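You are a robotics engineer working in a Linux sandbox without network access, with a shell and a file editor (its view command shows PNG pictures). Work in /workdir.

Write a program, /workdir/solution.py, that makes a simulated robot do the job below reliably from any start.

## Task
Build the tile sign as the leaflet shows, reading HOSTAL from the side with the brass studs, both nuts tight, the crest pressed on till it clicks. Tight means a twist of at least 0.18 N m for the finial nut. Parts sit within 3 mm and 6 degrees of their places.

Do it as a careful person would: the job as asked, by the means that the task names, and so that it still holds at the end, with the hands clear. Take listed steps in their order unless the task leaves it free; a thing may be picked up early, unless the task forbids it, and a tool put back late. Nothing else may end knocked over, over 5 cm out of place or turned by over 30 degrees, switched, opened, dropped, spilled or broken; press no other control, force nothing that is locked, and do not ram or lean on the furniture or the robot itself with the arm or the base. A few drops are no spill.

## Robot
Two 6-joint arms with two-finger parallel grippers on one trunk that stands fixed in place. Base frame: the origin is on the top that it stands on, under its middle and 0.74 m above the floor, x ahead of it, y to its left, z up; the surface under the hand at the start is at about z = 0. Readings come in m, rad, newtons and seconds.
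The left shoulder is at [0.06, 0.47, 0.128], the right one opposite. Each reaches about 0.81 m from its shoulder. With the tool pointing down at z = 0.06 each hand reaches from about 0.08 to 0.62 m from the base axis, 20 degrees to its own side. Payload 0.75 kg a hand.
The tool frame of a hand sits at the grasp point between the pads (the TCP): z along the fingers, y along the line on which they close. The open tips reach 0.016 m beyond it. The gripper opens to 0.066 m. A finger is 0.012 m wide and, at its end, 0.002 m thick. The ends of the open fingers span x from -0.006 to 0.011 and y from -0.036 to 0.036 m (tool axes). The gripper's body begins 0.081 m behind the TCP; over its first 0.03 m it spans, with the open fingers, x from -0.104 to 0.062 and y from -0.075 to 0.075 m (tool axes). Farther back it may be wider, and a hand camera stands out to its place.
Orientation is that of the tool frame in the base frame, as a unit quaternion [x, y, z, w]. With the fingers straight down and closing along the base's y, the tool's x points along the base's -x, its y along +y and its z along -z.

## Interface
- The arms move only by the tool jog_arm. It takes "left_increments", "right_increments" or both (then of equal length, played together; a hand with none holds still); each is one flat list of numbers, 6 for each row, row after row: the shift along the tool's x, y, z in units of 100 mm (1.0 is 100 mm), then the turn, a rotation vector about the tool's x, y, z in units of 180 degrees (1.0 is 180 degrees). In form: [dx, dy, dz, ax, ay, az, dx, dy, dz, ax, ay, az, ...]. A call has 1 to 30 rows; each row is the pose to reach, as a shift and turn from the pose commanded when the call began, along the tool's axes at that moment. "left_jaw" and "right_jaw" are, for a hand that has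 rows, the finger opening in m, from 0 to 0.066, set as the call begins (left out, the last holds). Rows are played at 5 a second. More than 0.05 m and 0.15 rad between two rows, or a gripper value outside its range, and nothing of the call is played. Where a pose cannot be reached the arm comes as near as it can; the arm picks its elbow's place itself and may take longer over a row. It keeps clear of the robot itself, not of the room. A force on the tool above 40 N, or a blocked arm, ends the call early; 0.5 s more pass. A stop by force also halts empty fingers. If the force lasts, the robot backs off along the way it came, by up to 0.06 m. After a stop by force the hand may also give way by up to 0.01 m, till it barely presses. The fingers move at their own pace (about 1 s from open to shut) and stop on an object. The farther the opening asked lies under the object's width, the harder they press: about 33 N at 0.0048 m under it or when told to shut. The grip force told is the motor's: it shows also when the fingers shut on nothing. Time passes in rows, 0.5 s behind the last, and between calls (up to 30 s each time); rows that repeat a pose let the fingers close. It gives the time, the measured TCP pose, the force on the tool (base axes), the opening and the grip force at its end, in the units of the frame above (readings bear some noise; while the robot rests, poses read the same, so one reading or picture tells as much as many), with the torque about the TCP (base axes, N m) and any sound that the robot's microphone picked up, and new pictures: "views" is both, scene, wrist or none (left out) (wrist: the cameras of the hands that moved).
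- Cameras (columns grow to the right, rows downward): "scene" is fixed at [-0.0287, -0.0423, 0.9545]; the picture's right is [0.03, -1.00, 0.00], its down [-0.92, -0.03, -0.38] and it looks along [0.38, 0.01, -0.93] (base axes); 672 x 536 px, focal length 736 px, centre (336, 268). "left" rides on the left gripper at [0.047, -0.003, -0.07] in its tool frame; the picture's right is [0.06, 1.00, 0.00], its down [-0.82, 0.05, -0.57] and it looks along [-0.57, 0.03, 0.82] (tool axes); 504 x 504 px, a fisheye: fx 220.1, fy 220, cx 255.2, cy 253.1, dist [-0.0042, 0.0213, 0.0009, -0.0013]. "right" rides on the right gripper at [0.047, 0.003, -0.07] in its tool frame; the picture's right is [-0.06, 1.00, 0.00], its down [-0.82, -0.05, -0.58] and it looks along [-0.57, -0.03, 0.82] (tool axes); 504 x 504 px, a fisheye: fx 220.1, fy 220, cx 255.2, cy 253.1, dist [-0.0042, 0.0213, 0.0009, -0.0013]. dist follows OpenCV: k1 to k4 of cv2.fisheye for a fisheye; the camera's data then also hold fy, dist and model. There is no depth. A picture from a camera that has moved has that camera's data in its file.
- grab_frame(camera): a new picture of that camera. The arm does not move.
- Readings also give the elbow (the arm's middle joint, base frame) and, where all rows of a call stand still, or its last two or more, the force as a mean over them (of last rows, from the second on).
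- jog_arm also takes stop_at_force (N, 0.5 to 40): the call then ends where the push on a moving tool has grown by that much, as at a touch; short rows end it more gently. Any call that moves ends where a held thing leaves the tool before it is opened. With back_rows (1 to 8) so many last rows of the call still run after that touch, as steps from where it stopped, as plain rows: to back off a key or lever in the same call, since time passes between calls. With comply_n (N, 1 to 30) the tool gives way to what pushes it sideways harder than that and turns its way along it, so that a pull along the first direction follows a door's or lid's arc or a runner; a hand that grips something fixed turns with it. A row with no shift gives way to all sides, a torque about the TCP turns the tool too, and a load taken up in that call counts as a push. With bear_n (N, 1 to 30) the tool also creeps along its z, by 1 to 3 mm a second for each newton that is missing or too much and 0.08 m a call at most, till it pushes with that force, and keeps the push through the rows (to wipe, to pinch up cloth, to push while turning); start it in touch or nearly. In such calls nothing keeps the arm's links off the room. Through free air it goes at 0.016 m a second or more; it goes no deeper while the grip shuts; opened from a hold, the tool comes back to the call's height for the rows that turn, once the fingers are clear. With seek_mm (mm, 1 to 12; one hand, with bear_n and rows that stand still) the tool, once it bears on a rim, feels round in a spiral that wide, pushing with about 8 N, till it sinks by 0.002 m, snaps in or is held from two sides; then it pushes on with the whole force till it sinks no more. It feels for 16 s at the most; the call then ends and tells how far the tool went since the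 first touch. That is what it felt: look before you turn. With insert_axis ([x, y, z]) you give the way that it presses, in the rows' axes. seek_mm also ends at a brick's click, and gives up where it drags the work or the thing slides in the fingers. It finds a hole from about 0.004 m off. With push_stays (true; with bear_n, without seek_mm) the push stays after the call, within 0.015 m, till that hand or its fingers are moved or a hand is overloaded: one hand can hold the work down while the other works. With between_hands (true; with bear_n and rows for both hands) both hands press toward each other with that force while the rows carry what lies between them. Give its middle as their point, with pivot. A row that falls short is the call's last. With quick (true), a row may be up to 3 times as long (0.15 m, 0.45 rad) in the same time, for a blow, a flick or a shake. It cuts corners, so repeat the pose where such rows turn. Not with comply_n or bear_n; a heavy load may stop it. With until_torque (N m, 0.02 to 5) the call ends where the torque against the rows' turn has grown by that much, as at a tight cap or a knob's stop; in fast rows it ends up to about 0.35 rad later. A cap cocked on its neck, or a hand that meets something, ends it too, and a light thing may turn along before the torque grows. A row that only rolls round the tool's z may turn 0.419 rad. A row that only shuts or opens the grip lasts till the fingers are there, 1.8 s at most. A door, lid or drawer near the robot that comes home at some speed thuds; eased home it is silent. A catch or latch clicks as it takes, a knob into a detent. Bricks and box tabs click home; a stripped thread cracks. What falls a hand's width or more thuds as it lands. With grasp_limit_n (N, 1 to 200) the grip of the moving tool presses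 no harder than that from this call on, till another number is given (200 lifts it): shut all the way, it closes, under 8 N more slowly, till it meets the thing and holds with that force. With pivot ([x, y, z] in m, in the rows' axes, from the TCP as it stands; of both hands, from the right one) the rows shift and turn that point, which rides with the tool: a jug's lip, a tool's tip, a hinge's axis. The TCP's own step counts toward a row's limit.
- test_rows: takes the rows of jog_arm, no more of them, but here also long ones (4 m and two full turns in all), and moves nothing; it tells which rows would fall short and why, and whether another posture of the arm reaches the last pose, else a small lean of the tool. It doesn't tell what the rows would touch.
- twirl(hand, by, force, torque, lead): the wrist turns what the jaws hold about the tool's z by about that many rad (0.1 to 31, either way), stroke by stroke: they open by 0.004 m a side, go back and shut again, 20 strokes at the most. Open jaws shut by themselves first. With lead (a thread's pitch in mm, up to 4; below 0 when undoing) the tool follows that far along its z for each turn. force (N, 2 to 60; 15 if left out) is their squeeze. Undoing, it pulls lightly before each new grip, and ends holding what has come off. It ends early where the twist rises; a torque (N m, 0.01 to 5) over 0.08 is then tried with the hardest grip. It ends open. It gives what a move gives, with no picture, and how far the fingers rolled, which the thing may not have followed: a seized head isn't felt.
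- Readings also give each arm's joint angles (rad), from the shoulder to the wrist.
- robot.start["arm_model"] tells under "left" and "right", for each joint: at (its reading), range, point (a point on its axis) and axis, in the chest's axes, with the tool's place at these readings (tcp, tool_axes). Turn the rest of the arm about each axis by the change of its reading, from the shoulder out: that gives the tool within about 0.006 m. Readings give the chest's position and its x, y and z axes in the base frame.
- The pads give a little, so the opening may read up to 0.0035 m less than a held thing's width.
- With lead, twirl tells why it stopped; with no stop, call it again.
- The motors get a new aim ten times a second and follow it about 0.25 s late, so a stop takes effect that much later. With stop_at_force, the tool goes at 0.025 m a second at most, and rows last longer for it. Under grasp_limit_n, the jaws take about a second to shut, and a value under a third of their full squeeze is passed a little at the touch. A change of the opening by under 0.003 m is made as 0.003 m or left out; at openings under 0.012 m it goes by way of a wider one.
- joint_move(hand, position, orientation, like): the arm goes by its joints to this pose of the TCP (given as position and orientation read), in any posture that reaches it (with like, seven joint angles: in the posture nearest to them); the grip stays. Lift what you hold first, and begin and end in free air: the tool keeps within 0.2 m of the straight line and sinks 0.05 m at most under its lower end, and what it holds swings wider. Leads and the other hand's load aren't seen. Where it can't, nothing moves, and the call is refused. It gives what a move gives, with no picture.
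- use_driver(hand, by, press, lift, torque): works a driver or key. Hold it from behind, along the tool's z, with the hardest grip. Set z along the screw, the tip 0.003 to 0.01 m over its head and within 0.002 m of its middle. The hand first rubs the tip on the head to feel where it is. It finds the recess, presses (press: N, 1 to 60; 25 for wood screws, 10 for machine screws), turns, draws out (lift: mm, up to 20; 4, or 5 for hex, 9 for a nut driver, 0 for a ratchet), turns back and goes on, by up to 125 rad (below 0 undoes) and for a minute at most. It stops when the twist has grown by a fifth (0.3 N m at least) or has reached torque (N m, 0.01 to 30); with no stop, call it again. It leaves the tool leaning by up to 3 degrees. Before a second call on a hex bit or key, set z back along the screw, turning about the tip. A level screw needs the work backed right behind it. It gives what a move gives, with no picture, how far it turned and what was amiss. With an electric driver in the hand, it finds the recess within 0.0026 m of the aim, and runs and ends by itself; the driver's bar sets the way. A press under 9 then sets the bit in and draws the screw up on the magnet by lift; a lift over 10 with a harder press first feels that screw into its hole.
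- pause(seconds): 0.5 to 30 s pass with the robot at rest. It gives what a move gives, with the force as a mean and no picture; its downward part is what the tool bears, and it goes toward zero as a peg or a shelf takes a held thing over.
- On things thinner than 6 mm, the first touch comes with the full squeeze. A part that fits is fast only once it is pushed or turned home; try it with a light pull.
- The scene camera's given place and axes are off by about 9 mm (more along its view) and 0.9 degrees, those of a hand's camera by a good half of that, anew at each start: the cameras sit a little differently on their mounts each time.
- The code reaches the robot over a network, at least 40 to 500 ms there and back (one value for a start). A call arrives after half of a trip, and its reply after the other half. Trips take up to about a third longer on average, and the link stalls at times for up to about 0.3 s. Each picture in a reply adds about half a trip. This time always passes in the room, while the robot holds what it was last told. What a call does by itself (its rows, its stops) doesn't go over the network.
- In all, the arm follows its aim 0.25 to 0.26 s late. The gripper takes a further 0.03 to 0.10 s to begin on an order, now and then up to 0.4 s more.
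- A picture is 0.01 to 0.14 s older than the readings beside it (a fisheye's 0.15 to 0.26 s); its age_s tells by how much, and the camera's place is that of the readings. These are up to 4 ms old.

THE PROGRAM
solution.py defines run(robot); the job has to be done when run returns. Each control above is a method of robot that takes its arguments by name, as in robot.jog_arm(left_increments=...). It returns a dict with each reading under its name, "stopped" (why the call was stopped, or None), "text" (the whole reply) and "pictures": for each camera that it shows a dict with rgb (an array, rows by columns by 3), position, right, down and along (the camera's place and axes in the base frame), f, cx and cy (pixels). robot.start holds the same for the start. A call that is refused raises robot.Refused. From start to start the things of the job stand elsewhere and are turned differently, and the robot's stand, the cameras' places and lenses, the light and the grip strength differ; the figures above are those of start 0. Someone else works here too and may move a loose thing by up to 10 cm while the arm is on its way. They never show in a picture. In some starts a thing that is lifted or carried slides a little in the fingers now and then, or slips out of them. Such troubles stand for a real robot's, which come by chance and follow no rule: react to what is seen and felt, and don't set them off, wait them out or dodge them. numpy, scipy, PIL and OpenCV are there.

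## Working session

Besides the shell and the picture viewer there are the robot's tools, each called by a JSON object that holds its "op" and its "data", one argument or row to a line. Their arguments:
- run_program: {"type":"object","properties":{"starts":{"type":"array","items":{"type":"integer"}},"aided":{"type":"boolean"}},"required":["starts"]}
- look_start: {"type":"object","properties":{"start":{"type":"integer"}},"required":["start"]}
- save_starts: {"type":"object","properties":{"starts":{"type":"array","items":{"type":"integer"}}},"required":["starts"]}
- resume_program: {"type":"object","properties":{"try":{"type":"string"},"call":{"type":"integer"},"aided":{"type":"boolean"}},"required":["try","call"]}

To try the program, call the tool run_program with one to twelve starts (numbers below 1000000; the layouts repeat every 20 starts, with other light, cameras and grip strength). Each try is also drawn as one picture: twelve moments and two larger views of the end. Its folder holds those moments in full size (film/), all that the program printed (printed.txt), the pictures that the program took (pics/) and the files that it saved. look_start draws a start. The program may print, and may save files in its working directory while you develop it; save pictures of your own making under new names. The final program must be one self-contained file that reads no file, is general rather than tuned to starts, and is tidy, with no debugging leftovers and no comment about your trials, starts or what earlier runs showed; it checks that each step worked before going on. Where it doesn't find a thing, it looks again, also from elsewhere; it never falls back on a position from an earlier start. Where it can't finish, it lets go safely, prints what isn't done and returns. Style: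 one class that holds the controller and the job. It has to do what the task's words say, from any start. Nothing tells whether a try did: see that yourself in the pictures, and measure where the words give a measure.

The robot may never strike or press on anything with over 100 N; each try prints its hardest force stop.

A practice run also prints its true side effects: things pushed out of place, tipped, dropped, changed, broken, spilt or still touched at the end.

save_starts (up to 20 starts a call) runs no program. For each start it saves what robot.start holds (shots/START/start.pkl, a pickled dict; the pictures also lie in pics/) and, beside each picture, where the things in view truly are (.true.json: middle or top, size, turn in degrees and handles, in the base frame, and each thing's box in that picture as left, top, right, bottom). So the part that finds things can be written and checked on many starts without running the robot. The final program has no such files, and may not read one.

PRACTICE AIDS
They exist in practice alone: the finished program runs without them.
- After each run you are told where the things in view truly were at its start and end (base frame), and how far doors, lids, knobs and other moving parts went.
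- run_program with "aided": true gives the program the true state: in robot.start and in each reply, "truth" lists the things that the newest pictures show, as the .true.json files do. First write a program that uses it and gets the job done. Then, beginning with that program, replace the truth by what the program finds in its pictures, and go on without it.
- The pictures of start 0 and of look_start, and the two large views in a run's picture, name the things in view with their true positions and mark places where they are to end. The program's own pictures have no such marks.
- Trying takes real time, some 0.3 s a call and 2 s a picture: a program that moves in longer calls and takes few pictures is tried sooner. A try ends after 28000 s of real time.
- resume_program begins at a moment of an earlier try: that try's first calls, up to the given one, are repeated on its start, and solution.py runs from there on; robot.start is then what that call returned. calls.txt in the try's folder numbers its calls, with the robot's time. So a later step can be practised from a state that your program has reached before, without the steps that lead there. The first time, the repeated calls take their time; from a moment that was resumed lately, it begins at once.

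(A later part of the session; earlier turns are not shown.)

```bash
cd /workdir; cat src/e_move.py
```

```text
    # --------------------------------------------------------------------------------- moving

    def jog(self, arm, rows, **options):
        """Plays commanded postures in one call."""
        tools = links(arm.shoulder, np.vstack([arm.aim, rows]))[-1]
        steps = difference(inverse(tools[0]) @ tools[1:], pose()) / np.repeat((0.1, np.pi), 3)
        options[arm.name + '_increments'] = steps.ravel().tolist()
        reply = self.take_readings(self.robot.jog_arm(**options))
        arm.aim = rows[-1]
        if reply['stopped']:
            self.lose_aim(arm)
        if arm.holding and arm.opening < arm.grasp.width - 4.5 * MM:
            thing, arm.holding = arm.holding, None
            if thing.parent is arm:
                self.lose(thing, f'the {thing.name} slipped out of the fingers')
        return reply

    @staticmethod
    def lose_aim(arm):
        """After a move that ended by itself, the command can only be guessed from the readings."""
        arm.aim, arm.heading, arm.synced = arm.joints - arm.droop, np.zeros(6), False

    def synchronise(self, arm):
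        """Makes the robot's commanded pose known again, by an absolute move on the spot, where that is allowed."""
        self.lose_aim(arm)
        tool = links(arm.shoulder, arm.aim)[-1]
        with contextlib.suppress(self.robot.Refused):
            self.take_readings(self.robot.joint_move(
                hand=arm.name, position=tool[:3, 3].tolist(), like=np.insert(arm.signs * arm.aim, 2, 0).tolist(),
                orientation=Rotation.from_matrix(tool[:3, :3]).as_quat().tolist()))
            arm.synced = True

    def follow(self, arm, path, pace, touching=False):
        """Follows closely spaced postures, commanding each joint ahead by its friction and droop.

        The droop is learned anew from where the arm comes to rest, unless it may touch something.
        """
        commands, anchor = [arm.aim], path[0]
        for joints in path:
            moved = np.abs(joints - anchor) > 0.001
            arm.heading = np.where(moved, np.sign(joints - anchor), arm.heading)
            anchor = np.where(moved, joints, anchor)
            commands.append(joints - arm.droop + FRICTION * arm.heading)
        rows = np.vstack([evenly(arm.shoulder, np.array(commands), pace)[1:], commands[-1]])
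        for first in range(0, len(rows), 22):
            reply = self.jog(arm, rows[first:first + 22])
            if reply['stopped']:
                raise RuntimeError(f'the {arm.name} arm was stopped: {reply["stopped"]}')
        if not touching and np.linalg.norm(reply[arm.name + '_wrist_force']) < 11:
            droop = arm.joints - arm.aim + FRICTION * arm.heading
            if np.abs(droop).max() > 0.12:
                self.lose_aim(arm)
                raise RuntimeError(f'the {arm.name} arm fell short of its aim')
            arm.droop = droop
        return reply

    def postures(self, arm, tools):
        """The joint readings at which the tool truly stands at poses."""
        return joints_for(arm.shoulder, tools) - arm.offset

    def reach(self, arm, tool, pace=0.008, touching=False):
        """Moves the tool in a straight line."""
        start = self.frame(arm)
        path = self.postures(arm, nudge(start, np.linspace(0, 1, 25)[:, None] * difference(tool, start)))
        if np.abs(np.diff(path, axis=0)).max() > 0.1 or (np.abs(path - path.clip(LOWEST, HIGHEST)) > 0.12).any():
            raise RuntimeError(f'a pose is out of the {arm.name} arm\'s reach')
        return self.follow(arm, path, pace, touching)

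    def miss(self, arm, tool, points):
        """How far points that ride with the hand are from where a tool pose would put them."""
        return apply(self.frame(arm), points) - apply(tool, points)

    def creep(self, arm, tool, points, touching=False):
        """Sinks to a tool pose's height, taking up only a part of the points' other misses.

        Whole corrections would reverse the stiff joints and overshoot.
        """
        here, miss = self.frame(arm), self.miss(arm, tool, points)
        spokes = apply(here, points) - apply(here, points.mean(0))
        twist = np.cross(spokes, miss).sum(0) / ((spokes ** 2).sum() + 0.04 ** 2)
        sink = miss[:, 2].mean() if touching else miss[:, 2].min()
        return self.reach(arm, nudge(here, -np.r_[0.6 * miss[:, :2].mean(0), sink, 0.6 * twist]), 0.003, touching)

    def roll(self, arm, angle, **options):
        """Turns the last joint alone, to an angle."""
        count = int(abs(angle - arm.aim[5]) / 0.4) + 1
        return self.jog(arm, np.linspace(arm.aim, np.r_[arm.aim[:5], angle], count + 1)[1:], **options)

    def set_jaws(self, arm, opening, newtons=200):
        jaw = {arm.name + '_jaw': float(np.clip(opening, 0, 0.066))}
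        return self.jog(arm, np.array([arm.aim] * 2), grasp_limit_n=newtons, **jaw)

    def obstacles(self, arm=None, without=None):
        """Points on all that stands about and, for a given arm, on the other arm and its load."""
        parts = [(thing.shape, self.frame(thing)) for thing in self.known()
                 if thing is not without and (arm is None or thing is not arm.holding)]
        parts += [(self.robot_body, pose())] + (self.arm_parts(self.other(arm)) if arm else [])
        return np.vstack([apply(frame, body.points) for body, frame in parts])

    def clearance(self, arm, joints, opening, obstacles, load=None):
        """The least gap between an arm in a posture, with its load, and obstacles or the floor."""
        frames = links(arm.shoulder, joints + arm.offset)
        parts = [(hand_shape(opening and round(opening / MM)), frames[-1]), (LIMB, frames[3])]
        parts += [(load.shape, frames[-1] @ load.pose)] if load else []
        corners = np.vstack([apply(frame, body.corners) for body, frame in parts])
        return min((corners[:, 2] - self.floor(corners)).min(), *[gap(*part, obstacles) for part in parts])

    def travel(self, arm, goal):
        """Moves through free air to a posture, over or round what is in the way."""
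        if not arm.synced:
            self.synchronise(arm)
        room = functools.partial(self.clearance, arm, opening=arm.opening, obstacles=self.obstacles(arm),
                                 load=arm.holding)
        ends = np.array([arm.joints, goal])
        tight = np.array([room(joints) for joints in ends]) - 3 * MM
        lifts = np.array([(0, -1, 0, 0, np.cos(joints[3]), 0) for joints in ends])
        for attempt in range(120):
            height, stray = (0.12 * attempt, 0) if attempt < 5 else (self.random.uniform(0, 0.6), 0.1 + attempt / 250)
            vias = np.clip(ends + height * lifts + stray * self.random.normal(size=(2, 6)), LOWEST, HIGHEST)
            stops = [ends[0], *vias, ends[1]]
            path = np.vstack([np.linspace(start, end, 40) for start, end in zip(stops, stops[1:])])
            checked = evenly(arm.shoulder, path, 0.02)
            way = np.linspace((0, 1), (1, 0), len(checked)) * 0.02 * (len(checked) - 1)
            needed = np.minimum((tight + 0.2 * way).min(1), 0.025)
            if all(room(checked[k]) >= needed[k] for k in self.random.permutation(len(checked))):
                return self.follow(arm, path, 0.02 if arm.holding else 0.035)
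        raise RuntimeError(f'there is no free way for the {arm.name} arm')

    def hover(self, arm, x, y, z, tilt):
        """Takes the hand to a place on its own side, pointing down or tilted forward by some degrees."""
        goal = self.postures(arm, pose((x, arm.side * y, z)) @ turn(Y, np.pi - tilt * DEG))
        if np.abs(goal - arm.joints).max() > 0.08:
            self.travel(arm, goal)

    def park(self, arm):
        self.hover(arm, 0.22, 0.36, 0.25, 0)

    def watch(self, arm, point, keep_clear=np.zeros((0, 3)), nearest=0.15, lines=np.zeros((1, 3))):
        """Takes a hand to where its camera has a close and open view of a point, rather along one of some lines."""
        count = 2000
        toward = unit(self.random.normal(size=(count, 3)) * (1, 1, 0.4) - 0.9 * Z)
        ranges = self.random.triangular(nearest, nearest, 0.45, count)
        eyes = point - ranges[:, None] * toward
        tools = tool_pose(eyes, toward, self.random.normal(size=(count, 3))) @ pose(-arm.camera.pose[:3, 3])
        joints = self.postures(arm, tools)
        costs = strain(joints) + 12 * ranges + 0.1 * np.abs(joints - arm.joints).sum(1)
        costs += 4 * (toward[:, 2] + 0.6) ** 2 - 3 * np.minimum((toward @ lines.T).max(1), 0.6)
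        obstacles = np.vstack([self.obstacles(arm), keep_clear])
        scene = [(thing.shape, self.frame(thing)) for thing in self.known()] + self.arm_parts(self.other(arm))
        for k in np.argsort(costs)[:np.isfinite(costs).sum()]:
            sights = unit(point + 0.012 * np.r_[np.eye(3), -np.eye(3)] - eyes[k])
            if (cast(scene, eyes[k], sights)[0] > ranges[k] - 0.045).all() and (
                    self.clearance(arm, joints[k], arm.opening, obstacles) > 0.04):
                self.travel(arm, joints[k])
                return True
        return False

    # ------------------------------------------------------------------------------- planning

    def hindrance(self, arm, tool, width, rise, obstacles):
        """How cramped a hand is that comes to a grasp and goes straight up by `rise`; infinite if it cannot."""
        tools = np.r_[tool @ pose(np.outer((0, -0.02, -0.055), Z)), pose(np.outer((0.5, 1), rise * Z)) @ tool]
        joints = self.postures(arm, tools)
        room = np.minimum(joints - LOWEST, HIGHEST - joints).min()
        if room < -0.04 or np.ptp(joints, axis=0).max() > 1 or not all(
                self.clearance(arm, each, min(width + 0.018, 0.066), obstacles) > 0 for each in joints):
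            return np.inf
        body = min(self.clearance(arm, each, None, obstacles) for each in joints)
        return 5 * max(1 - room / 0.2, 0) ** 2 + 7 * max(1 - body / 0.013, 0) ** 2

    @staticmethod
    def share(giving, taking):
        """Whether two hands can hold a thing by these grasps without coming near each other."""
        for spare in ((0, 18), (0, 0), (18, 0)):
            first, second = (hand_shape(min(round(grasp.width / MM) + extra, 66))
                             for grasp, extra in zip((giving, taking), spare))
            points = apply(inverse(giving.pose) @ taking.pose, second.points)
            body = second.points[:, 2] < -0.06
            if gap(first, pose(), points[~body]) < 3.5 * MM or gap(first, pose(), points[body]) < 0.025:
                return False
        return True

    def lift_for(self, thing):
        """How far a thing is to be lifted from where it is: out of the stand, if it has got in there."""
        centre = apply(self.frame(thing), thing.shape.centres[:1])
        return thing.rise if gap(self.stand.shape, self.frame(self.stand), centre) < 0.03 else LIFT

    def free_spots(self, thing, count):
        """Poses, turned at random, of places on the board with room for a thing."""
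        obstacles = self.obstacles(without=thing)
        spots = apply(self.board.pose, self.random.uniform((-0.13, -0.36, 0), (0.12, 0.36, 0), (400, 3)))
        room = np.array([np.linalg.norm(obstacles[:, :2] - spot[:2], axis=1).min() for spot in spots])
        chosen = np.argsort(-np.minimum(room, 0.07), kind='stable')[:count]
        return pose(spots[chosen]) @ turn(Z, self.random.uniform(-np.pi, np.pi, count))

    def stations(self, thing):
        """Poses at which a thing may change grasp: lying on the board, and held in the air."""
        lying = [self.resting(thing, self.free_spots(thing, 70) @ seat) for seat in thing.seats]
        spots = self.random.uniform((0.22, -0.1, 0.22), (0.34, 0.1, 0.32), (600, 3))
        held = pose(spots) @ turn(self.random.normal(size=spots.shape) * 1.3)
        return np.reshape(lying, (-1, 4, 4)), held[apply(held, thing.shape.corners)[..., 2].min(1) > 0.16]

    def plan(self, thing):
        """The cheapest chain of holds that takes a thing to one of its homes.

        A hold is an arm, a grasp and the thing's pose. Holds come in pairs: where a grasp
        is taken and where it is given up. They are checked only when the search gets to them.
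        """
        obstacles, goals = self.obstacles(without=thing), self.frame(self.stand) @ thing.homes
        holder = next((arm for arm in self.arms if arm.holding is thing), None)
        grasps = list(thing.grasps)
        if holder:
            grasps.append(Record(**{**vars(holder.grasp), 'pose': inverse(thing.pose)}))
        lying, held = self.stations(thing)
        frames = np.r_[[self.frame(thing)], goals, lying, held]
        kinds = np.repeat(['start', 'goal', 'board', 'air'], (1, len(goals), len(lying), len(held)))
        poses = np.array([grasp.pose for grasp in grasps])
        tools = frames[:, None] @ poses
        awkward = np.array([grasp.cost for grasp in grasps]) / 2 + (kinds != 'air')[:, None] * (
            (1 + tools[..., 2, 2]) + 0.3 * np.maximum(tools[..., 2, 0], 0))
        lowest = (tools[..., 2, :3] @ hand_shape(None).corners.T).min(-1) + tools[..., 2, 3]
        awkward[lowest < np.where(kinds == 'air', 0.16, 0)[:, None]] = np.inf
        awkward[tools[..., 2, 3] - 0.2 * tools[..., 2, 2] < 0.11] = np.inf
        awkward[np.ix_(kinds == 'goal', [not grasp.final for grasp in grasps])] = np.inf
        costs = [strain(self.postures(arm, tools)) + awkward for arm in self.arms]
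        facing = poses[:, :3, 2] @ poses[:, :3, 2].T
        crowding = np.where(facing < 0.1, 4 + 3 * (1 + facing) ** 2, np.inf)
        rises = dict(start=self.lift_for(thing), goal=thing.rise, board=LIFT, air=0)

        @functools.lru_cache(maxsize=None)
        def cramped(side, grasp, station):
            return self.hindrance(self.arms[side], tools[station, grasp], grasps[grasp].width,
                                  rises[kinds[station]], obstacles)

        endings = {}
        for side, grasp in np.ndindex(2, len(grasps)):
            options = sorted((costs[side][k, grasp], k) for k in np.flatnonzero(kinds == 'goal'))
            endings[side, grasp] = min(((cost + cramped(side, grasp, k), k) for cost, k in options[:2]
                                        if cost < np.inf), default=(np.inf, 0))
        queue, visited = [], set()

        def consider(cost, holds, checked=False):
            if cost < np.inf:
                rest = 0 if kinds[holds[-1][2]] == 'goal' else min(endings[holds[-1][:2]][0], 5)
                heapq.heappush(queue, (cost + rest, cost, holds, checked))

        for side, grasp in [(self.arms.index(holder), len(grasps) - 1)] if holder else endings:
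            consider(0 if holder else costs[side][0, grasp], [(side, grasp, 0)], holder is not None)
        while queue:
            _, cost, holds, checked = heapq.heappop(queue)
            side, grasp, station = holds[-1]
            if kinds[station] == 'goal':
                return [Record(arm=self.arms[side], grasp=grasps[grasp], frame=frames[station], kind=kinds[station])
                        for side, grasp, station in holds]
            if (side, grasp) in visited:
                continue
            if not checked:
                if kinds[station] != 'air' or self.share(grasps[holds[-2][1]], grasps[grasp]):
                    consider(cost + sum(cramped(*hold) for hold in holds[-2:]), holds, True)
                continue
            visited.add((side, grasp))
            ending, goal = endings[side, grasp]
            consider(cost + ending, holds + [(side, grasp, goal)])
            for taker in (0, 1):
                changing = np.select([kinds[:, None] == 'board', (kinds[:, None] == 'air') & (taker != side)],
                                     [3, crowding[grasp]], np.inf)
                totals = costs[side][:, grasp, None] + costs[taker] + changing
                for taken in np.flatnonzero(totals.min(0)[:len(thing.grasps)] < np.inf):
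                    for station in np.argsort(totals[:, taken])[:4]:
                        change = [(side, grasp, station), (taker, taken, station)]
                        consider(cost + totals[station, taken], holds + change)
        raise RuntimeError(f'no chain of grasps takes the {thing.name} to its place')
```

```bash
cd /workdir; cat src/a_geo.py src/c_grasps.py
```

```text
"""Builds the HOSTAL tile sign with two arms, guided by the hand cameras.

Every part is modelled as a few convex solids. Parts are found by their colours, and a Kalman
filter then fits their edges in each picture, learning the arms' joint errors as it goes. A
search over grasps picks the way to each part's place: directly, by way of the board, or from
hand to hand. Shapes are written in millimetres; everything else is in metres and radians.
"""
import contextlib
import functools
import heapq
import itertools
from types import SimpleNamespace as Record

import cv2
import numpy as np
from scipy.spatial import ConvexHull
from scipy.spatial.transform import Rotation

X, Y, Z = np.eye(3)
MM, DEG = 0.001, np.pi / 180
TIGHT = 0.335    # N m, as read at the wrist with its friction; a nut needs 0.18
STROKE = 2.75   # the last joint's angle at either end of a stroke on a nut
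LIFT = 0.04
TOUR = ((0.22, 0.11, 0.22, 0), (0.3, 0.11, 0.2, 35), (0.42, 0.25, 0.21, 10), (0.24, 0.3, 0.19, 40))


# ---------------------------------------------------------------------------------- geometry

def unit(vectors):
    return vectors / np.maximum(np.linalg.norm(vectors, axis=-1, keepdims=True), 1e-12)


def pose(position=(0, 0, 0), rotation=np.eye(3)):
    """One 4 x 4 pose, or a stack of them."""
    position = np.asarray(position, float)
    result = np.zeros(np.broadcast_shapes(position.shape[:-1], rotation.shape[:-2]) + (4, 4))
    result[..., :3, :3], result[..., :3, 3], result[..., 3, 3] = rotation, position, 1
    return result


def turn(axis, angle=1.0):
    vectors = np.asarray(angle)[..., None] * axis
    matrices = Rotation.from_rotvec(vectors.reshape(-1, 3)).as_matrix()
    return pose(rotation=matrices.reshape(vectors.shape[:-1] + (3, 3)))


def tipped(axis, *degrees):
    return [turn(axis, angle * DEG) for angle in degrees]


def inverse(frame):
    back = np.swapaxes(frame[..., :3, :3], -1, -2)
    return pose(-(back @ frame[..., :3, 3:])[..., 0], back)


def apply(frame, points):
    return points @ np.swapaxes(frame[..., :3, :3], -1, -2) + (
        frame[:3, 3] if frame.ndim == 2 else frame[..., None, :3, 3])


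def nudge(frame, step):
    """Shifts a frame by step[:3] and turns it about its own origin by step[3:]."""
    return pose(frame[..., :3, 3] + step[..., :3], (turn(step[..., 3:]) @ frame)[..., :3, :3])


def difference(frame, start):
    """The step that nudges start onto frame."""
    rotation = frame[..., :3, :3] @ np.swapaxes(start[..., :3, :3], -1, -2)
    return np.concatenate([frame[..., :3, 3] - start[..., :3, 3],
                           Rotation.from_matrix(rotation).as_rotvec()], -1)


def tool_pose(position, along, across):
    """The tool frame with the fingers along one direction, closing nearly along another."""
    along = unit(np.asarray(along, float))
    side = unit(np.cross(across, along))
    return pose(position, np.stack([side, np.cross(along, side), along], -1))


def project(lens, points):
    """Fisheye pixels of points given in the camera's frame."""
    radius = np.maximum(np.hypot(points[..., 0], points[..., 1]), 1e-9)
    angle = np.arctan2(radius, points[..., 2])
    scale = angle * distortion(lens, angle) / radius
    return points[..., :2] * scale[..., None] * lens.focus + lens.centre


def sight_lines(lens, pixels):
    """Unit directions, in the camera's frame, of fisheye pixels."""
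    flat = (pixels - lens.centre) / lens.focus
    angle = radius = np.maximum(np.linalg.norm(flat, axis=-1, keepdims=True), 1e-9)
    for _ in range(5):
        angle = radius / distortion(lens, angle)
    return np.concatenate([flat * np.sin(angle) / radius, np.cos(angle)], -1)


def distortion(lens, angle):
    square = np.minimum(angle * angle, 2.2)
    k1, k2, k3, k4 = lens.terms
    return 1 + square * (k1 + square * (k2 + square * (k3 + square * k4)))


# -------------------------------------------------------------------------------------- arms

CHAIN = ((Z, (0, 0, 0)), (Y, (0.05955, 0, 0.3)), (Y, (0, 0, 0.3)),
         (Z, (0, 0, 0)), (Y, (0, 0, 0)), (Z, (0, 0, 0.1998)))
LOWEST = np.array([-2.4, -1.6, 0.46, -2.75, 0.3, -2.92])
HIGHEST = np.array([2.4, 1.17, 2.85, 2.75, 2.1, 2.92])
FRICTION = np.array([5, 11.5, 6, 1.5, 1.5, 4.5]) / 1000   # how far each joint trails its command
STIFFNESS = np.array([100, 220, 215, 70, 85, 22])         # N m for each radian beyond that


def read_pose(reply, hand):
    return pose(reply[hand + '_position'], Rotation.from_quat(reply[hand + '_orientation']).as_matrix())


def links(shoulder, joints):
    """The frames from the shoulder to the tool; frame i lies on the axis of joint i."""
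    frames = [pose(shoulder)]
    for (axis, reach), angle in zip(CHAIN, np.moveaxis(joints, -1, 0)):
        frames.append(frames[-1] @ turn(axis, angle) @ pose(reach))
    return frames


def joints_for(shoulder, tool):
    """Elbow-up joint angles for tool poses; out of reach gives a straight arm."""
    (ahead, _, up), fore, hand = CHAIN[1][1], CHAIN[2][1][2], CHAIN[5][1][2]
    upper, crook = np.hypot(ahead, up), np.arctan2(ahead, up)
    x, y, z = np.moveaxis(tool[..., :3, 3] - hand * tool[..., :3, 2] - shoulder, -1, 0)
    span, lean, heading = np.sqrt(x * x + y * y + z * z), np.arctan2(np.hypot(x, y), z), np.arctan2(y, x)
    first = lean - np.arccos(np.clip((upper**2 + span**2 - fore**2) / (2 * upper * span), -1, 1))
    second = lean + np.arccos(np.clip((fore**2 + span**2 - upper**2) / (2 * fore * span), -1, 1))
    rest = inverse(turn(Z, heading) @ turn(Y, second)) @ tool
    return np.stack([heading, first - crook, second - first + crook,
                     np.arctan2(rest[..., 1, 2], rest[..., 0, 2]),
                     np.arccos(np.clip(rest[..., 2, 2], -1, 1)),
                     np.arctan2(rest[..., 2, 1], -rest[..., 2, 0])], -1)


def evenly(shoulder, path, pace):
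    """Postures along a path, so spaced that the tool goes `pace` at most from one to the next."""
    tools = links(shoulder, path)[-1]
    steps = np.linalg.norm(difference(tools[1:], tools[:-1]).reshape(-1, 2, 3), axis=2)
    marks = np.r_[0, np.cumsum((steps * (1, 0.3)).max(1) + 1e-9)]
    wanted = np.linspace(0, marks[-1], int(marks[-1] / pace) + 2)
    return np.column_stack([np.interp(wanted, marks, angles) for angles in path.T])


def strain(joints):
    """How awkward a posture is; infinite beyond the joints' working range."""
    room = np.minimum(joints - LOWEST, HIGHEST - joints)
    cost = (np.maximum(1 - room / 0.35, 0) ** 2).sum(-1) + 0.03 * (joints[..., 3::2] ** 2).sum(-1)
    return np.where(room.min(-1) > 0, cost, np.inf)


# ------------------------------------------------------------------------------------ grasps

def pinches(point, along, across, width, depth, cost, final, aside=3):
    """Two grasps of a point `depth` short of the fingertips, with the camera on either side.

    A final grasp is one with which the part can be fitted to the sign.
    """
    return [Record(pose=tool_pose(np.multiply(point, MM), along, flip * across) @ pose(
        np.array([-aside, 0, depth - 16]) * MM), width=width * MM, cost=cost, final=final) for flip in (1, -1)]


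def slanted(axis, degrees):
    """Straight down, turned about an axis."""
    return apply(turn(axis, degrees * DEG), -Z)


def tile_grasps():
    grasps = []
    pads = ((0, 63), (11, 63), (-11, 63), (12, 45), (-12, 45), (12, 25), (-12, 25), (0, 12))
    for (y, z), tilt in itertools.product(pads, range(-180, 180, 15)):
        inward = slanted(X, tilt) @ unit(np.array([0, -y, 37.5 - z]))
        if inward > 0.4:
            grasps += pinches((0, y, z), slanted(X, tilt), X, 8, 10, 0.5 * (1 - inward) + abs(y) / 100, z > 60)
    for z, tilt in itertools.product((18, 37, 57), (-120, -90, -60, 60, 90, 120)):
        grasps += pinches((0, 0, z), slanted(Y, tilt), Y, 49.8, 2, 0.5, False)
    return grasps


def bar_grasps():
    grasps = []
    for y, tilt, depth in itertools.product((0, -20, 20), (0, -15, 15, -30, 30, 150, 180, -150), (7, 2)):
        grasps += pinches((0, y, 3), slanted(X, tilt), X, 20, depth,
                          abs(y) / 20 + 2 * abs(np.sin(tilt * DEG)) + 4 * (depth < 7), abs(tilt) < 90)
    return grasps


def nut_grasps():
    grasps = []
    for spin, tilt in itertools.product(turn(Z, np.arange(12) * 30 * DEG), (0, 30, 45, 60, 75, 90, 116, 135)):
        grasps += pinches((0, 0, 7), apply(spin, slanted(Y, tilt)), apply(spin, Y), 26,
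                          np.interp(tilt, (0, 45, 90), (3.5, 2.5, 6)), 0, tilt == 0, aside=3 * (tilt > 0))
    return grasps


def crest_grasps():
    grasps = []
    for tilt, spin in itertools.product(range(-135, 136, 15), (0, -30, 30, -60, 60)):
        about = turn(X, spin * DEG)
        grasps += pinches((0, 0, 0), apply(about, slanted(Y, tilt)), apply(about, Y), 55, 3.5,
                          abs(spin) / 60, spin == 0 and abs(tilt) <= 60)
    for spin in (0, -30, 30):
        grasps += pinches(-14 * slanted(X, spin), slanted(X, spin), X, 13, 9, abs(spin) / 60, True)
    return grasps
```

```bash
cd /workdir; cat src/b_shapes.py
```

```text
# ------------------------------------------------------------------------------------ shapes

PAINTS = dict(
    unknown=(0, 0, 0), room=(150, 180, 180), table=(182, 135, 86), board=(200, 192, 160),
    wood=(192, 158, 104), paper=(250, 248, 230), iron=(70, 66, 58), sheen=(105, 102, 93),
    hole=(35, 33, 28), steel=(205, 205, 195), brass=(180, 143, 42), cobalt=(75, 95, 170),
    glaze=(232, 228, 210), clay=(165, 120, 82), cream=(235, 222, 190), H=(75, 88, 160),
    O=(245, 212, 70), S=(85, 160, 75), T=(235, 138, 62), A=(205, 72, 55), L=(155, 105, 165))
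GLARE = np.array([195, 189, 174])
MATT = ('table', 'board', 'wood', 'clay')
PAINT = {name: index for index, name in enumerate(PAINTS)}
COLOURS = np.array(list(PAINTS.values()), np.float32)

WORD = 'HOSTAL'
BOARD_TOP = 12 * MM
HOLDERS = ((5, 340), (55, -255), (5, -340), (-45, 255), (55, 255), (-45, -255))
PITCH, RAIL_TOP, POST_TOP, END_TOP, STUD_TOP, STUD_OUT = 56, 15, 73, 92, 109, 177
BAR_THICK, TENON_TOP, STEM_END = 6, 19, 41.8
BRASS_OUT, BRASS_ROW = 25, (-140, 0, 140)
LETTERS = dict(   # centre lines on a tile's face, from its lower left corner
    H=((15, 60), (15, 25), (15, 43), (35, 43), (35, 60), (35, 25)),
    O=((25, 60), (18, 55), (15, 43), (18, 31), (25, 25), (32, 31), (35, 43), (32, 55), (25, 60)),
    S=((33, 56), (25, 60), (17, 56), (18, 47), (32, 41), (33, 30), (25, 25), (17, 30)),
    T=((15, 60), (35, 60), (25, 60), (25, 25)),
    A=((15, 25), (25, 60), (35, 25), (32, 36), (18, 36)),
    L=((18, 60), (18, 25), (35, 25)))


def solid(corners, paint, faces=(), outlined=True):
    """A convex solid with samples of its edges and its skin; faces are (normal, other paint)."""
    corners = np.array(corners, float) * MM
    hull = ConvexHull(corners)
    planes, face = np.unique(hull.equations.round(7), axis=0, return_inverse=True)
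    face = face.ravel()
    paints = np.full(len(planes), PAINT[paint])
    for normal, other in faces:
        paints[planes[:, :3] @ normal > 0.99] = PAINT[other]
    edges = []
    for one, corner in np.ndindex(hull.neighbors.shape):
        sides = face[[one, hull.neighbors[one, corner]]]
        if sides[0] < sides[1]:
            start, end = corners[np.delete(hull.simplices[one], corner)]
            count = min(int(np.linalg.norm(end - start) / 0.0025) + 1, 110)
            edges += [(start + (end - start) * (k + 0.5) / count, unit(end - start), *planes[sides, :3])
                      for k in range(count)]
    triangles = corners[hull.simplices]
    areas = np.linalg.norm(np.cross(*(triangles[:, 1:] - triangles[:, :1]).swapaxes(0, 1)), axis=1) / 2
    count = int(np.clip(hull.area / 3e-5, 60, 700))
    chosen = np.searchsorted(np.cumsum(areas) / areas.sum(), (np.arange(count) + 0.5) / count)
    mix = np.random.default_rng(0).dirichlet(np.ones(3), count)
    skin = np.column_stack([np.einsum('nk,nkc->nc', mix, triangles[chosen]), planes[face[chosen], :3],
                            np.full(count, hull.area / count), paints[face[chosen]]])
    centre = (corners.min(0) + corners.max(0)) / 2
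    return Record(corners=corners, planes=planes, paints=paints, edges=np.array(edges), skin=skin,
                  centre=centre, radius=np.linalg.norm(corners - centre, axis=1).max(),
                  outlined=outlined and paint != 'unknown')


def box(x, y, z, paint, **options):
    return solid(list(itertools.product(x, y, z)), paint, **options)


def iron(x, y, z, **options):
    return box(x, y, z, 'iron', faces=[(Z, 'sheen'), (-Z, 'sheen')], **options)


def lathe(profile, paint, at=(0, 0, 0), axis=2, sides=24, **options):
    """A round solid from (radius, height) pairs."""
    angles = np.arange(sides) * 2 * np.pi / sides
    grow = 2 / (1 + np.cos(np.pi / sides))
    corners = [(grow * radius * np.cos(angle), grow * radius * np.sin(angle), height)
               for radius, height in profile for angle in angles]
    return solid(np.roll(corners, axis + 1, axis=1) + at, paint, **options)


def ball(radius, paint, at, sides=12):
    angles = np.linspace(0, np.pi, sides // 2 + 1)
    return lathe(list(zip(radius * np.sin(angles), radius * np.cos(angles))), paint, at, sides=sides)


def shape(*solids):
    """Solids joined into one rigid shape."""
    sizes = [len(each.planes) for each in solids]
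    body = Record(solids=solids, planes=np.vstack([each.planes for each in solids]),
                  starts=np.cumsum([0] + sizes[:-1]),
                  centres=np.array([each.centre for each in solids]),
                  radii=np.array([each.radius for each in solids]),
                  corners=np.vstack([each.corners for each in solids]),
                  edges=np.vstack([each.edges[:None if each.outlined else 0] for each in solids]))
    skin = np.vstack([each.skin for each in solids])
    body.skin = skin[distance(body, skin[:, :3] + 2e-5 * skin[:, 3:6]) > 0]
    points = np.vstack([body.corners] + [each.edges[:, 0] for each in solids] + [body.skin[:, :3]])
    body.points = points[np.unique(points // (4 * MM), axis=0, return_index=True)[1]]
    return body


def distance(body, points):
    """How far points lie outside a shape, a little less than true near its corners."""
    heights = points @ body.planes[:, :3].T + body.planes[:, 3]
    return np.maximum.reduceat(heights, body.starts, axis=1).min(1)


def gap(body, frame, points):
    """The least distance from a shape to points, counted up to 5 cm."""
    local = apply(inverse(frame), points)
    near = ((local > body.corners.min(0) - 0.05) & (local < body.corners.max(0) + 0.05)).all(1)
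    return distance(body, local[near]).min(initial=0.05) if near.any() else 0.05


def board_shape():
    holders = [box((x - 8.7, x + 8.7), (y - 29.6, y + 29.6), (12, 25.3), 'wood') for x, y in HOLDERS]
    rests = [box((-128, -82), (y - 5, y + 5), (12, 22), 'wood') for y in (-110, 110)]
    body = shape(box((-165, 165), (-420, 420), (0, 12), 'clay', faces=[(Z, 'board')]), *holders, *rests)
    body.points = body.points[body.points[:, 2] > BOARD_TOP + MM]
    return body


def leaflet_shape():
    corners = [(x, y, z) for x, z in ((-96, 0), (46, 265), (96, 0)) for y in (-210, 210)]
    return shape(solid(corners, 'paper'))


def stand_shape():
    """The brass studs are on the -x side, and the word runs toward -y."""
    solids = [iron((-34.8, 34.8), (-191.8, 191.8), (0, 6.8)), iron((-7.4, 7.4), (-183.8, 183.8), (6.8, RAIL_TOP))]
    flanges = ((-7.4, -5.3), (5.3, 7.4))
    for y in PITCH * np.arange(-2, 3):
        solids += [iron(x, (y - 6, y + 6), (RAIL_TOP, POST_TOP)) for x in flanges]
        solids.append(iron((-5.3, 5.3), (y - 2.4, y + 2.4), (RAIL_TOP, 66), outlined=False))
    for end in (-1, 1):
        solids += [iron(x, (end * 162, end * 175), (RAIL_TOP, END_TOP)) for x in flanges]
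        solids += [iron((-7.4, 7.4), (end * 175, end * 183.8), (RAIL_TOP, END_TOP)),
                   iron((-5.3, 5.3), (end * 165.6, end * 175), (RAIL_TOP, 84), outlined=False),
                   lathe(((2.8, END_TOP), (2.8, STUD_TOP)), 'steel', (0, end * STUD_OUT, 0), sides=12)]
    return shape(*solids, *[ball(3, 'brass', (-BRASS_OUT, y, 6.8), sides=8) for y in BRASS_ROW])


def bar_shape():
    holes = [lathe(((3.8, 5), (3.8, BAR_THICK + 0.05)), 'hole', (0, y, 0), sides=16)
             for y in (-STUD_OUT, STUD_OUT)]
    return shape(iron((-10, 10), (-190, 190), (0, BAR_THICK)),
                 iron((-2.5, 2.5), (-5, 5), (BAR_THICK, TENON_TOP)), *holes)


def tile_shape(letter):
    """The letter is on the -x face, inside a border of the tile's own colour."""
    return shape(box((-4, 4), (-24.9, 24.9), (0, 75), 'glaze', faces=[(X, 'clay')]),
                 box((-4.03, -3), (-24.3, 24.3), (0.7, 74.3), letter),
                 box((-4.06, -3), (-18, 18), (7, 68), 'cream'))


def tile_print(letter):
    """A tile's face, a pixel to the millimetre: the letter, and the flower with its leaves at the foot."""
    face = np.full((76, 51, 3), PAINTS['cream'], np.float32)
    cv2.polylines(face, [np.array(LETTERS[letter])], False, (65, 65, 120), 3)
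    cv2.line(face, (14, 16), (36, 16), (120, 155, 95), 2)
    cv2.circle(face, (25, 16), 4, PAINTS[letter], -1)
    return cv2.GaussianBlur(face, (0, 0), 1.3)


def nut_shape():
    return shape(lathe(((13, 0), (13, 13)), 'brass'),
                 lathe(((6, 13), (6, 17)), 'brass', sides=12, outlined=False),
                 ball(7.2, 'brass', (0, 0, 23), sides=16))


def crest_shape():
    """Both faces show the flower; the origin is the middle of the disc."""
    rim = ((25.3, -6.45), (27, -3.3), (27.6, 0), (27, 3.3), (25.3, 6.45))
    rings = ((24.5, 'cobalt'), (21.6, 'glaze'), (19, 'cobalt'), (9.3, 'T'))
    return shape(lathe(rim, 'cobalt', axis=0, sides=32, faces=[(X, 'glaze'), (-X, 'glaze')]),
                 lathe(((11.5, -STEM_END), (11.5, -23.5)), 'cobalt'),
                 *[lathe(((radius, -6.48 - 0.03 * layer), (radius, 6.48 + 0.03 * layer)), paint, axis=0, sides=40,
                         outlined=radius > 20) for layer, (radius, paint) in enumerate(rings)])


def robot_shape(shoulders):
    """The arms' feet and the camera pole between them."""
    solids = [lathe(((60, 0), (60, 900)), 'unknown', sides=8)]
    for x, y, z in np.array(shoulders) / MM:
        solids += [lathe(((120, 0), (120, 14)), 'unknown', (x, y, 0), sides=8),
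                   lathe(((75, 0), (75, z - 40)), 'unknown', (x, y, 0), sides=8)]
    return shape(*solids)


@functools.lru_cache(maxsize=None)
def hand_shape(opening_mm):
    """The gripper's body, and its fingers if an opening is given."""
    solids = [box((-40, 42), (-78, 78), (-112, -78), 'unknown'),
              box((40, 66), (-12, 12), (-110, -65), 'unknown'),
              box((-106, -40), (-25, 25), (-152, -98), 'unknown'),
              box((-40, 42), (-40, 40), (-235, -112), 'unknown')]
    tip, knuckle, root = (-2.5, 8.5, 2, 16), (-21, 20, 24, -34), (-32, 32, 26, -55)
    for side in (-1, 1) if opening_mm is not None else ():
        for sections in ((tip, knuckle), (knuckle, root, (-32, 32, 26, -80))):
            solids.append(solid([(x, side * (opening_mm / 2 + y), z) for back, front, thick, z in sections
                                 for x in (back, front) for y in (0, thick)], 'unknown'))
    return shape(*solids)


LIMB = shape(box((-35, 35), (-35, 35), (-330, 0), 'unknown'))

# The fingers' outline in the hand's own camera: ends (x, y from the inner face, z) and span used.
FINGER_OUTLINE = (((17.6, 24.1, -34.1), (7.8, 2, 15.2), np.linspace(0.25, 0.96, 30)),
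                  ((8.1, 0, 15.95), (-2.1, 0, 15.95), np.linspace(0.15, 0.85, 10)),
                  ((-2.1, 0, 15.95), (-28.1, 7.25, -55.1), np.linspace(0.04, 0.85, 40)))


# ---------------------------------------------------------------------------------- pictures

def cast(scene, eye, directions):
    """Depth, paint and shaded colour of what each ray meets among (shape, pose) pairs."""
    depth = eye[2] / np.maximum(-directions[:, 2], 1e-3)
    ground = eye[:2] + depth[:, None] * directions[:, :2]
    on_table = (np.abs(ground - (0.3, 0)) < (0.42, 0.6)).all(1)
    paint = np.where(on_table, PAINT['table'], PAINT['room'])
    upward = np.ones(len(directions))
    for body, frame in scene:
        origin, local = apply(inverse(frame), eye), directions @ frame[:3, :3]
        toward = body.centres - origin
        near = (toward @ local.T) ** 2 > ((toward ** 2).sum(1) - body.radii ** 2)[:, None]
        for each, passing in zip(body.solids, near):
            rays = np.flatnonzero(passing)
            if len(rays):
                slope = local[rays] @ each.planes[:, :3].T + 1e-12
                crossing = -(each.planes[:, :3] @ origin + each.planes[:, 3]) / slope
                entering = np.where(slope < 0, crossing, -np.inf)
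                entry, face = entering.max(1), entering.argmax(1)
                hit = (entry > 0) & (entry < np.where(slope > 0, crossing, np.inf).min(1)) & (entry < depth[rays])
                rays, face = rays[hit], face[hit]
                depth[rays], paint[rays] = entry[hit], each.paints[face]
                upward[rays] = each.planes[face, :3] @ frame[2, :3]
    return depth, paint, shaded(paint, upward)


def shaded(paint, upward):
    return COLOURS[paint] * (0.78 + 0.22 * np.clip(upward, -0.5, 1))[..., None]


def sample(image, pixels):
    """Reads an image between its pixels; outside it reads zero."""
    grid = pixels.reshape(len(pixels), -1, 2).astype(np.float32)
    return cv2.remap(image, grid, None, cv2.INTER_LINEAR).reshape(pixels.shape[:-1] + image.shape[2:])


def tint(colour):
    """Colour coordinates in which hue counts for more than brightness."""
    red, green, blue = np.moveaxis(np.asarray(colour, np.float32), -1, 0)
    total = red + green + blue + 20
    return np.stack([(red - green) / total, (green - blue) / total, 0.08 * np.log(total)], -1)


def misfit(tints, paint):
    """How far each pixel's tint lies from a paint's, glare on glossy paints allowed for."""
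    shares = (0, 0.15) if list(PAINTS)[paint] in MATT else (0, 0.25, 0.5)
    shades = [tint((1 - share) * 0.9 * COLOURS[paint] + share * GLARE) for share in shares]
    return np.sqrt(np.min([cv2.transform((tints - shade) ** 2, np.ones((1, 3))) for shade in shades], axis=0))


def search_edges(image, free, edges, reach):
    """Looks across each expected edge for its step in colour; what a shadow could also make counts for less.

    Gives the offsets, which were found, and where a step of any colour lies right on the edge.
    """
    span = np.ceil(reach.max()) + 1.5
    offsets = np.arange(-span, span + 0.1, 0.5)
    lines = edges.pixels[:, None] + offsets[:, None] * edges.normals[:, None]
    along = edges.normals[:, None, ::-1] * (1, -1)
    colours = sum(sample(image, lines + side * along) for side in (-1, 0, 1)) / 3
    filters = unit(edges.steps - 0.75 * (edges.steps * edges.hues).sum(1, keepdims=True) * edges.hues)
    strength = (edges.steps * filters).sum(1)
    level = np.einsum('nsc,nc->ns', colours, filters / strength[:, None])
    rise = (level[:, 4:] - level[:, :-4] + 0.5 * (level[:, 3:-1] - level[:, 1:-3])) / 1.3
    before, here, after, offsets = rise[:, :-2], rise[:, 1:-1], rise[:, 2:], offsets[3:-3]
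    peaks = (here >= before) & (here > after) & (np.abs(offsets) <= reach[:, None])
    peaks &= sample(free, lines[:, 3:-3]) > 0.99
    merit = np.where(peaks, np.minimum(here, 1) * np.exp(-0.5 * (offsets / reach[:, None]) ** 2), -1)
    best = np.arange(len(merit)), merit.argmax(1)
    bend = np.minimum(before[best] - 2 * here[best] + after[best], -1e-6)
    found = (merit[best] > 0) & (here[best] > 0.2) & (here[best] * strength > 6)
    contrast = np.linalg.norm(colours[:, 5:-1] - colours[:, 1:-5], axis=2) * (np.abs(offsets) < 2.8)
    visible = (contrast.max(1) > 20) & (np.abs(offsets[contrast.argmax(1)]) < 1.3)
    return np.where(found, offsets[best[1]] + 0.25 * (before[best] - after[best]) / bend, 0), found, visible
```

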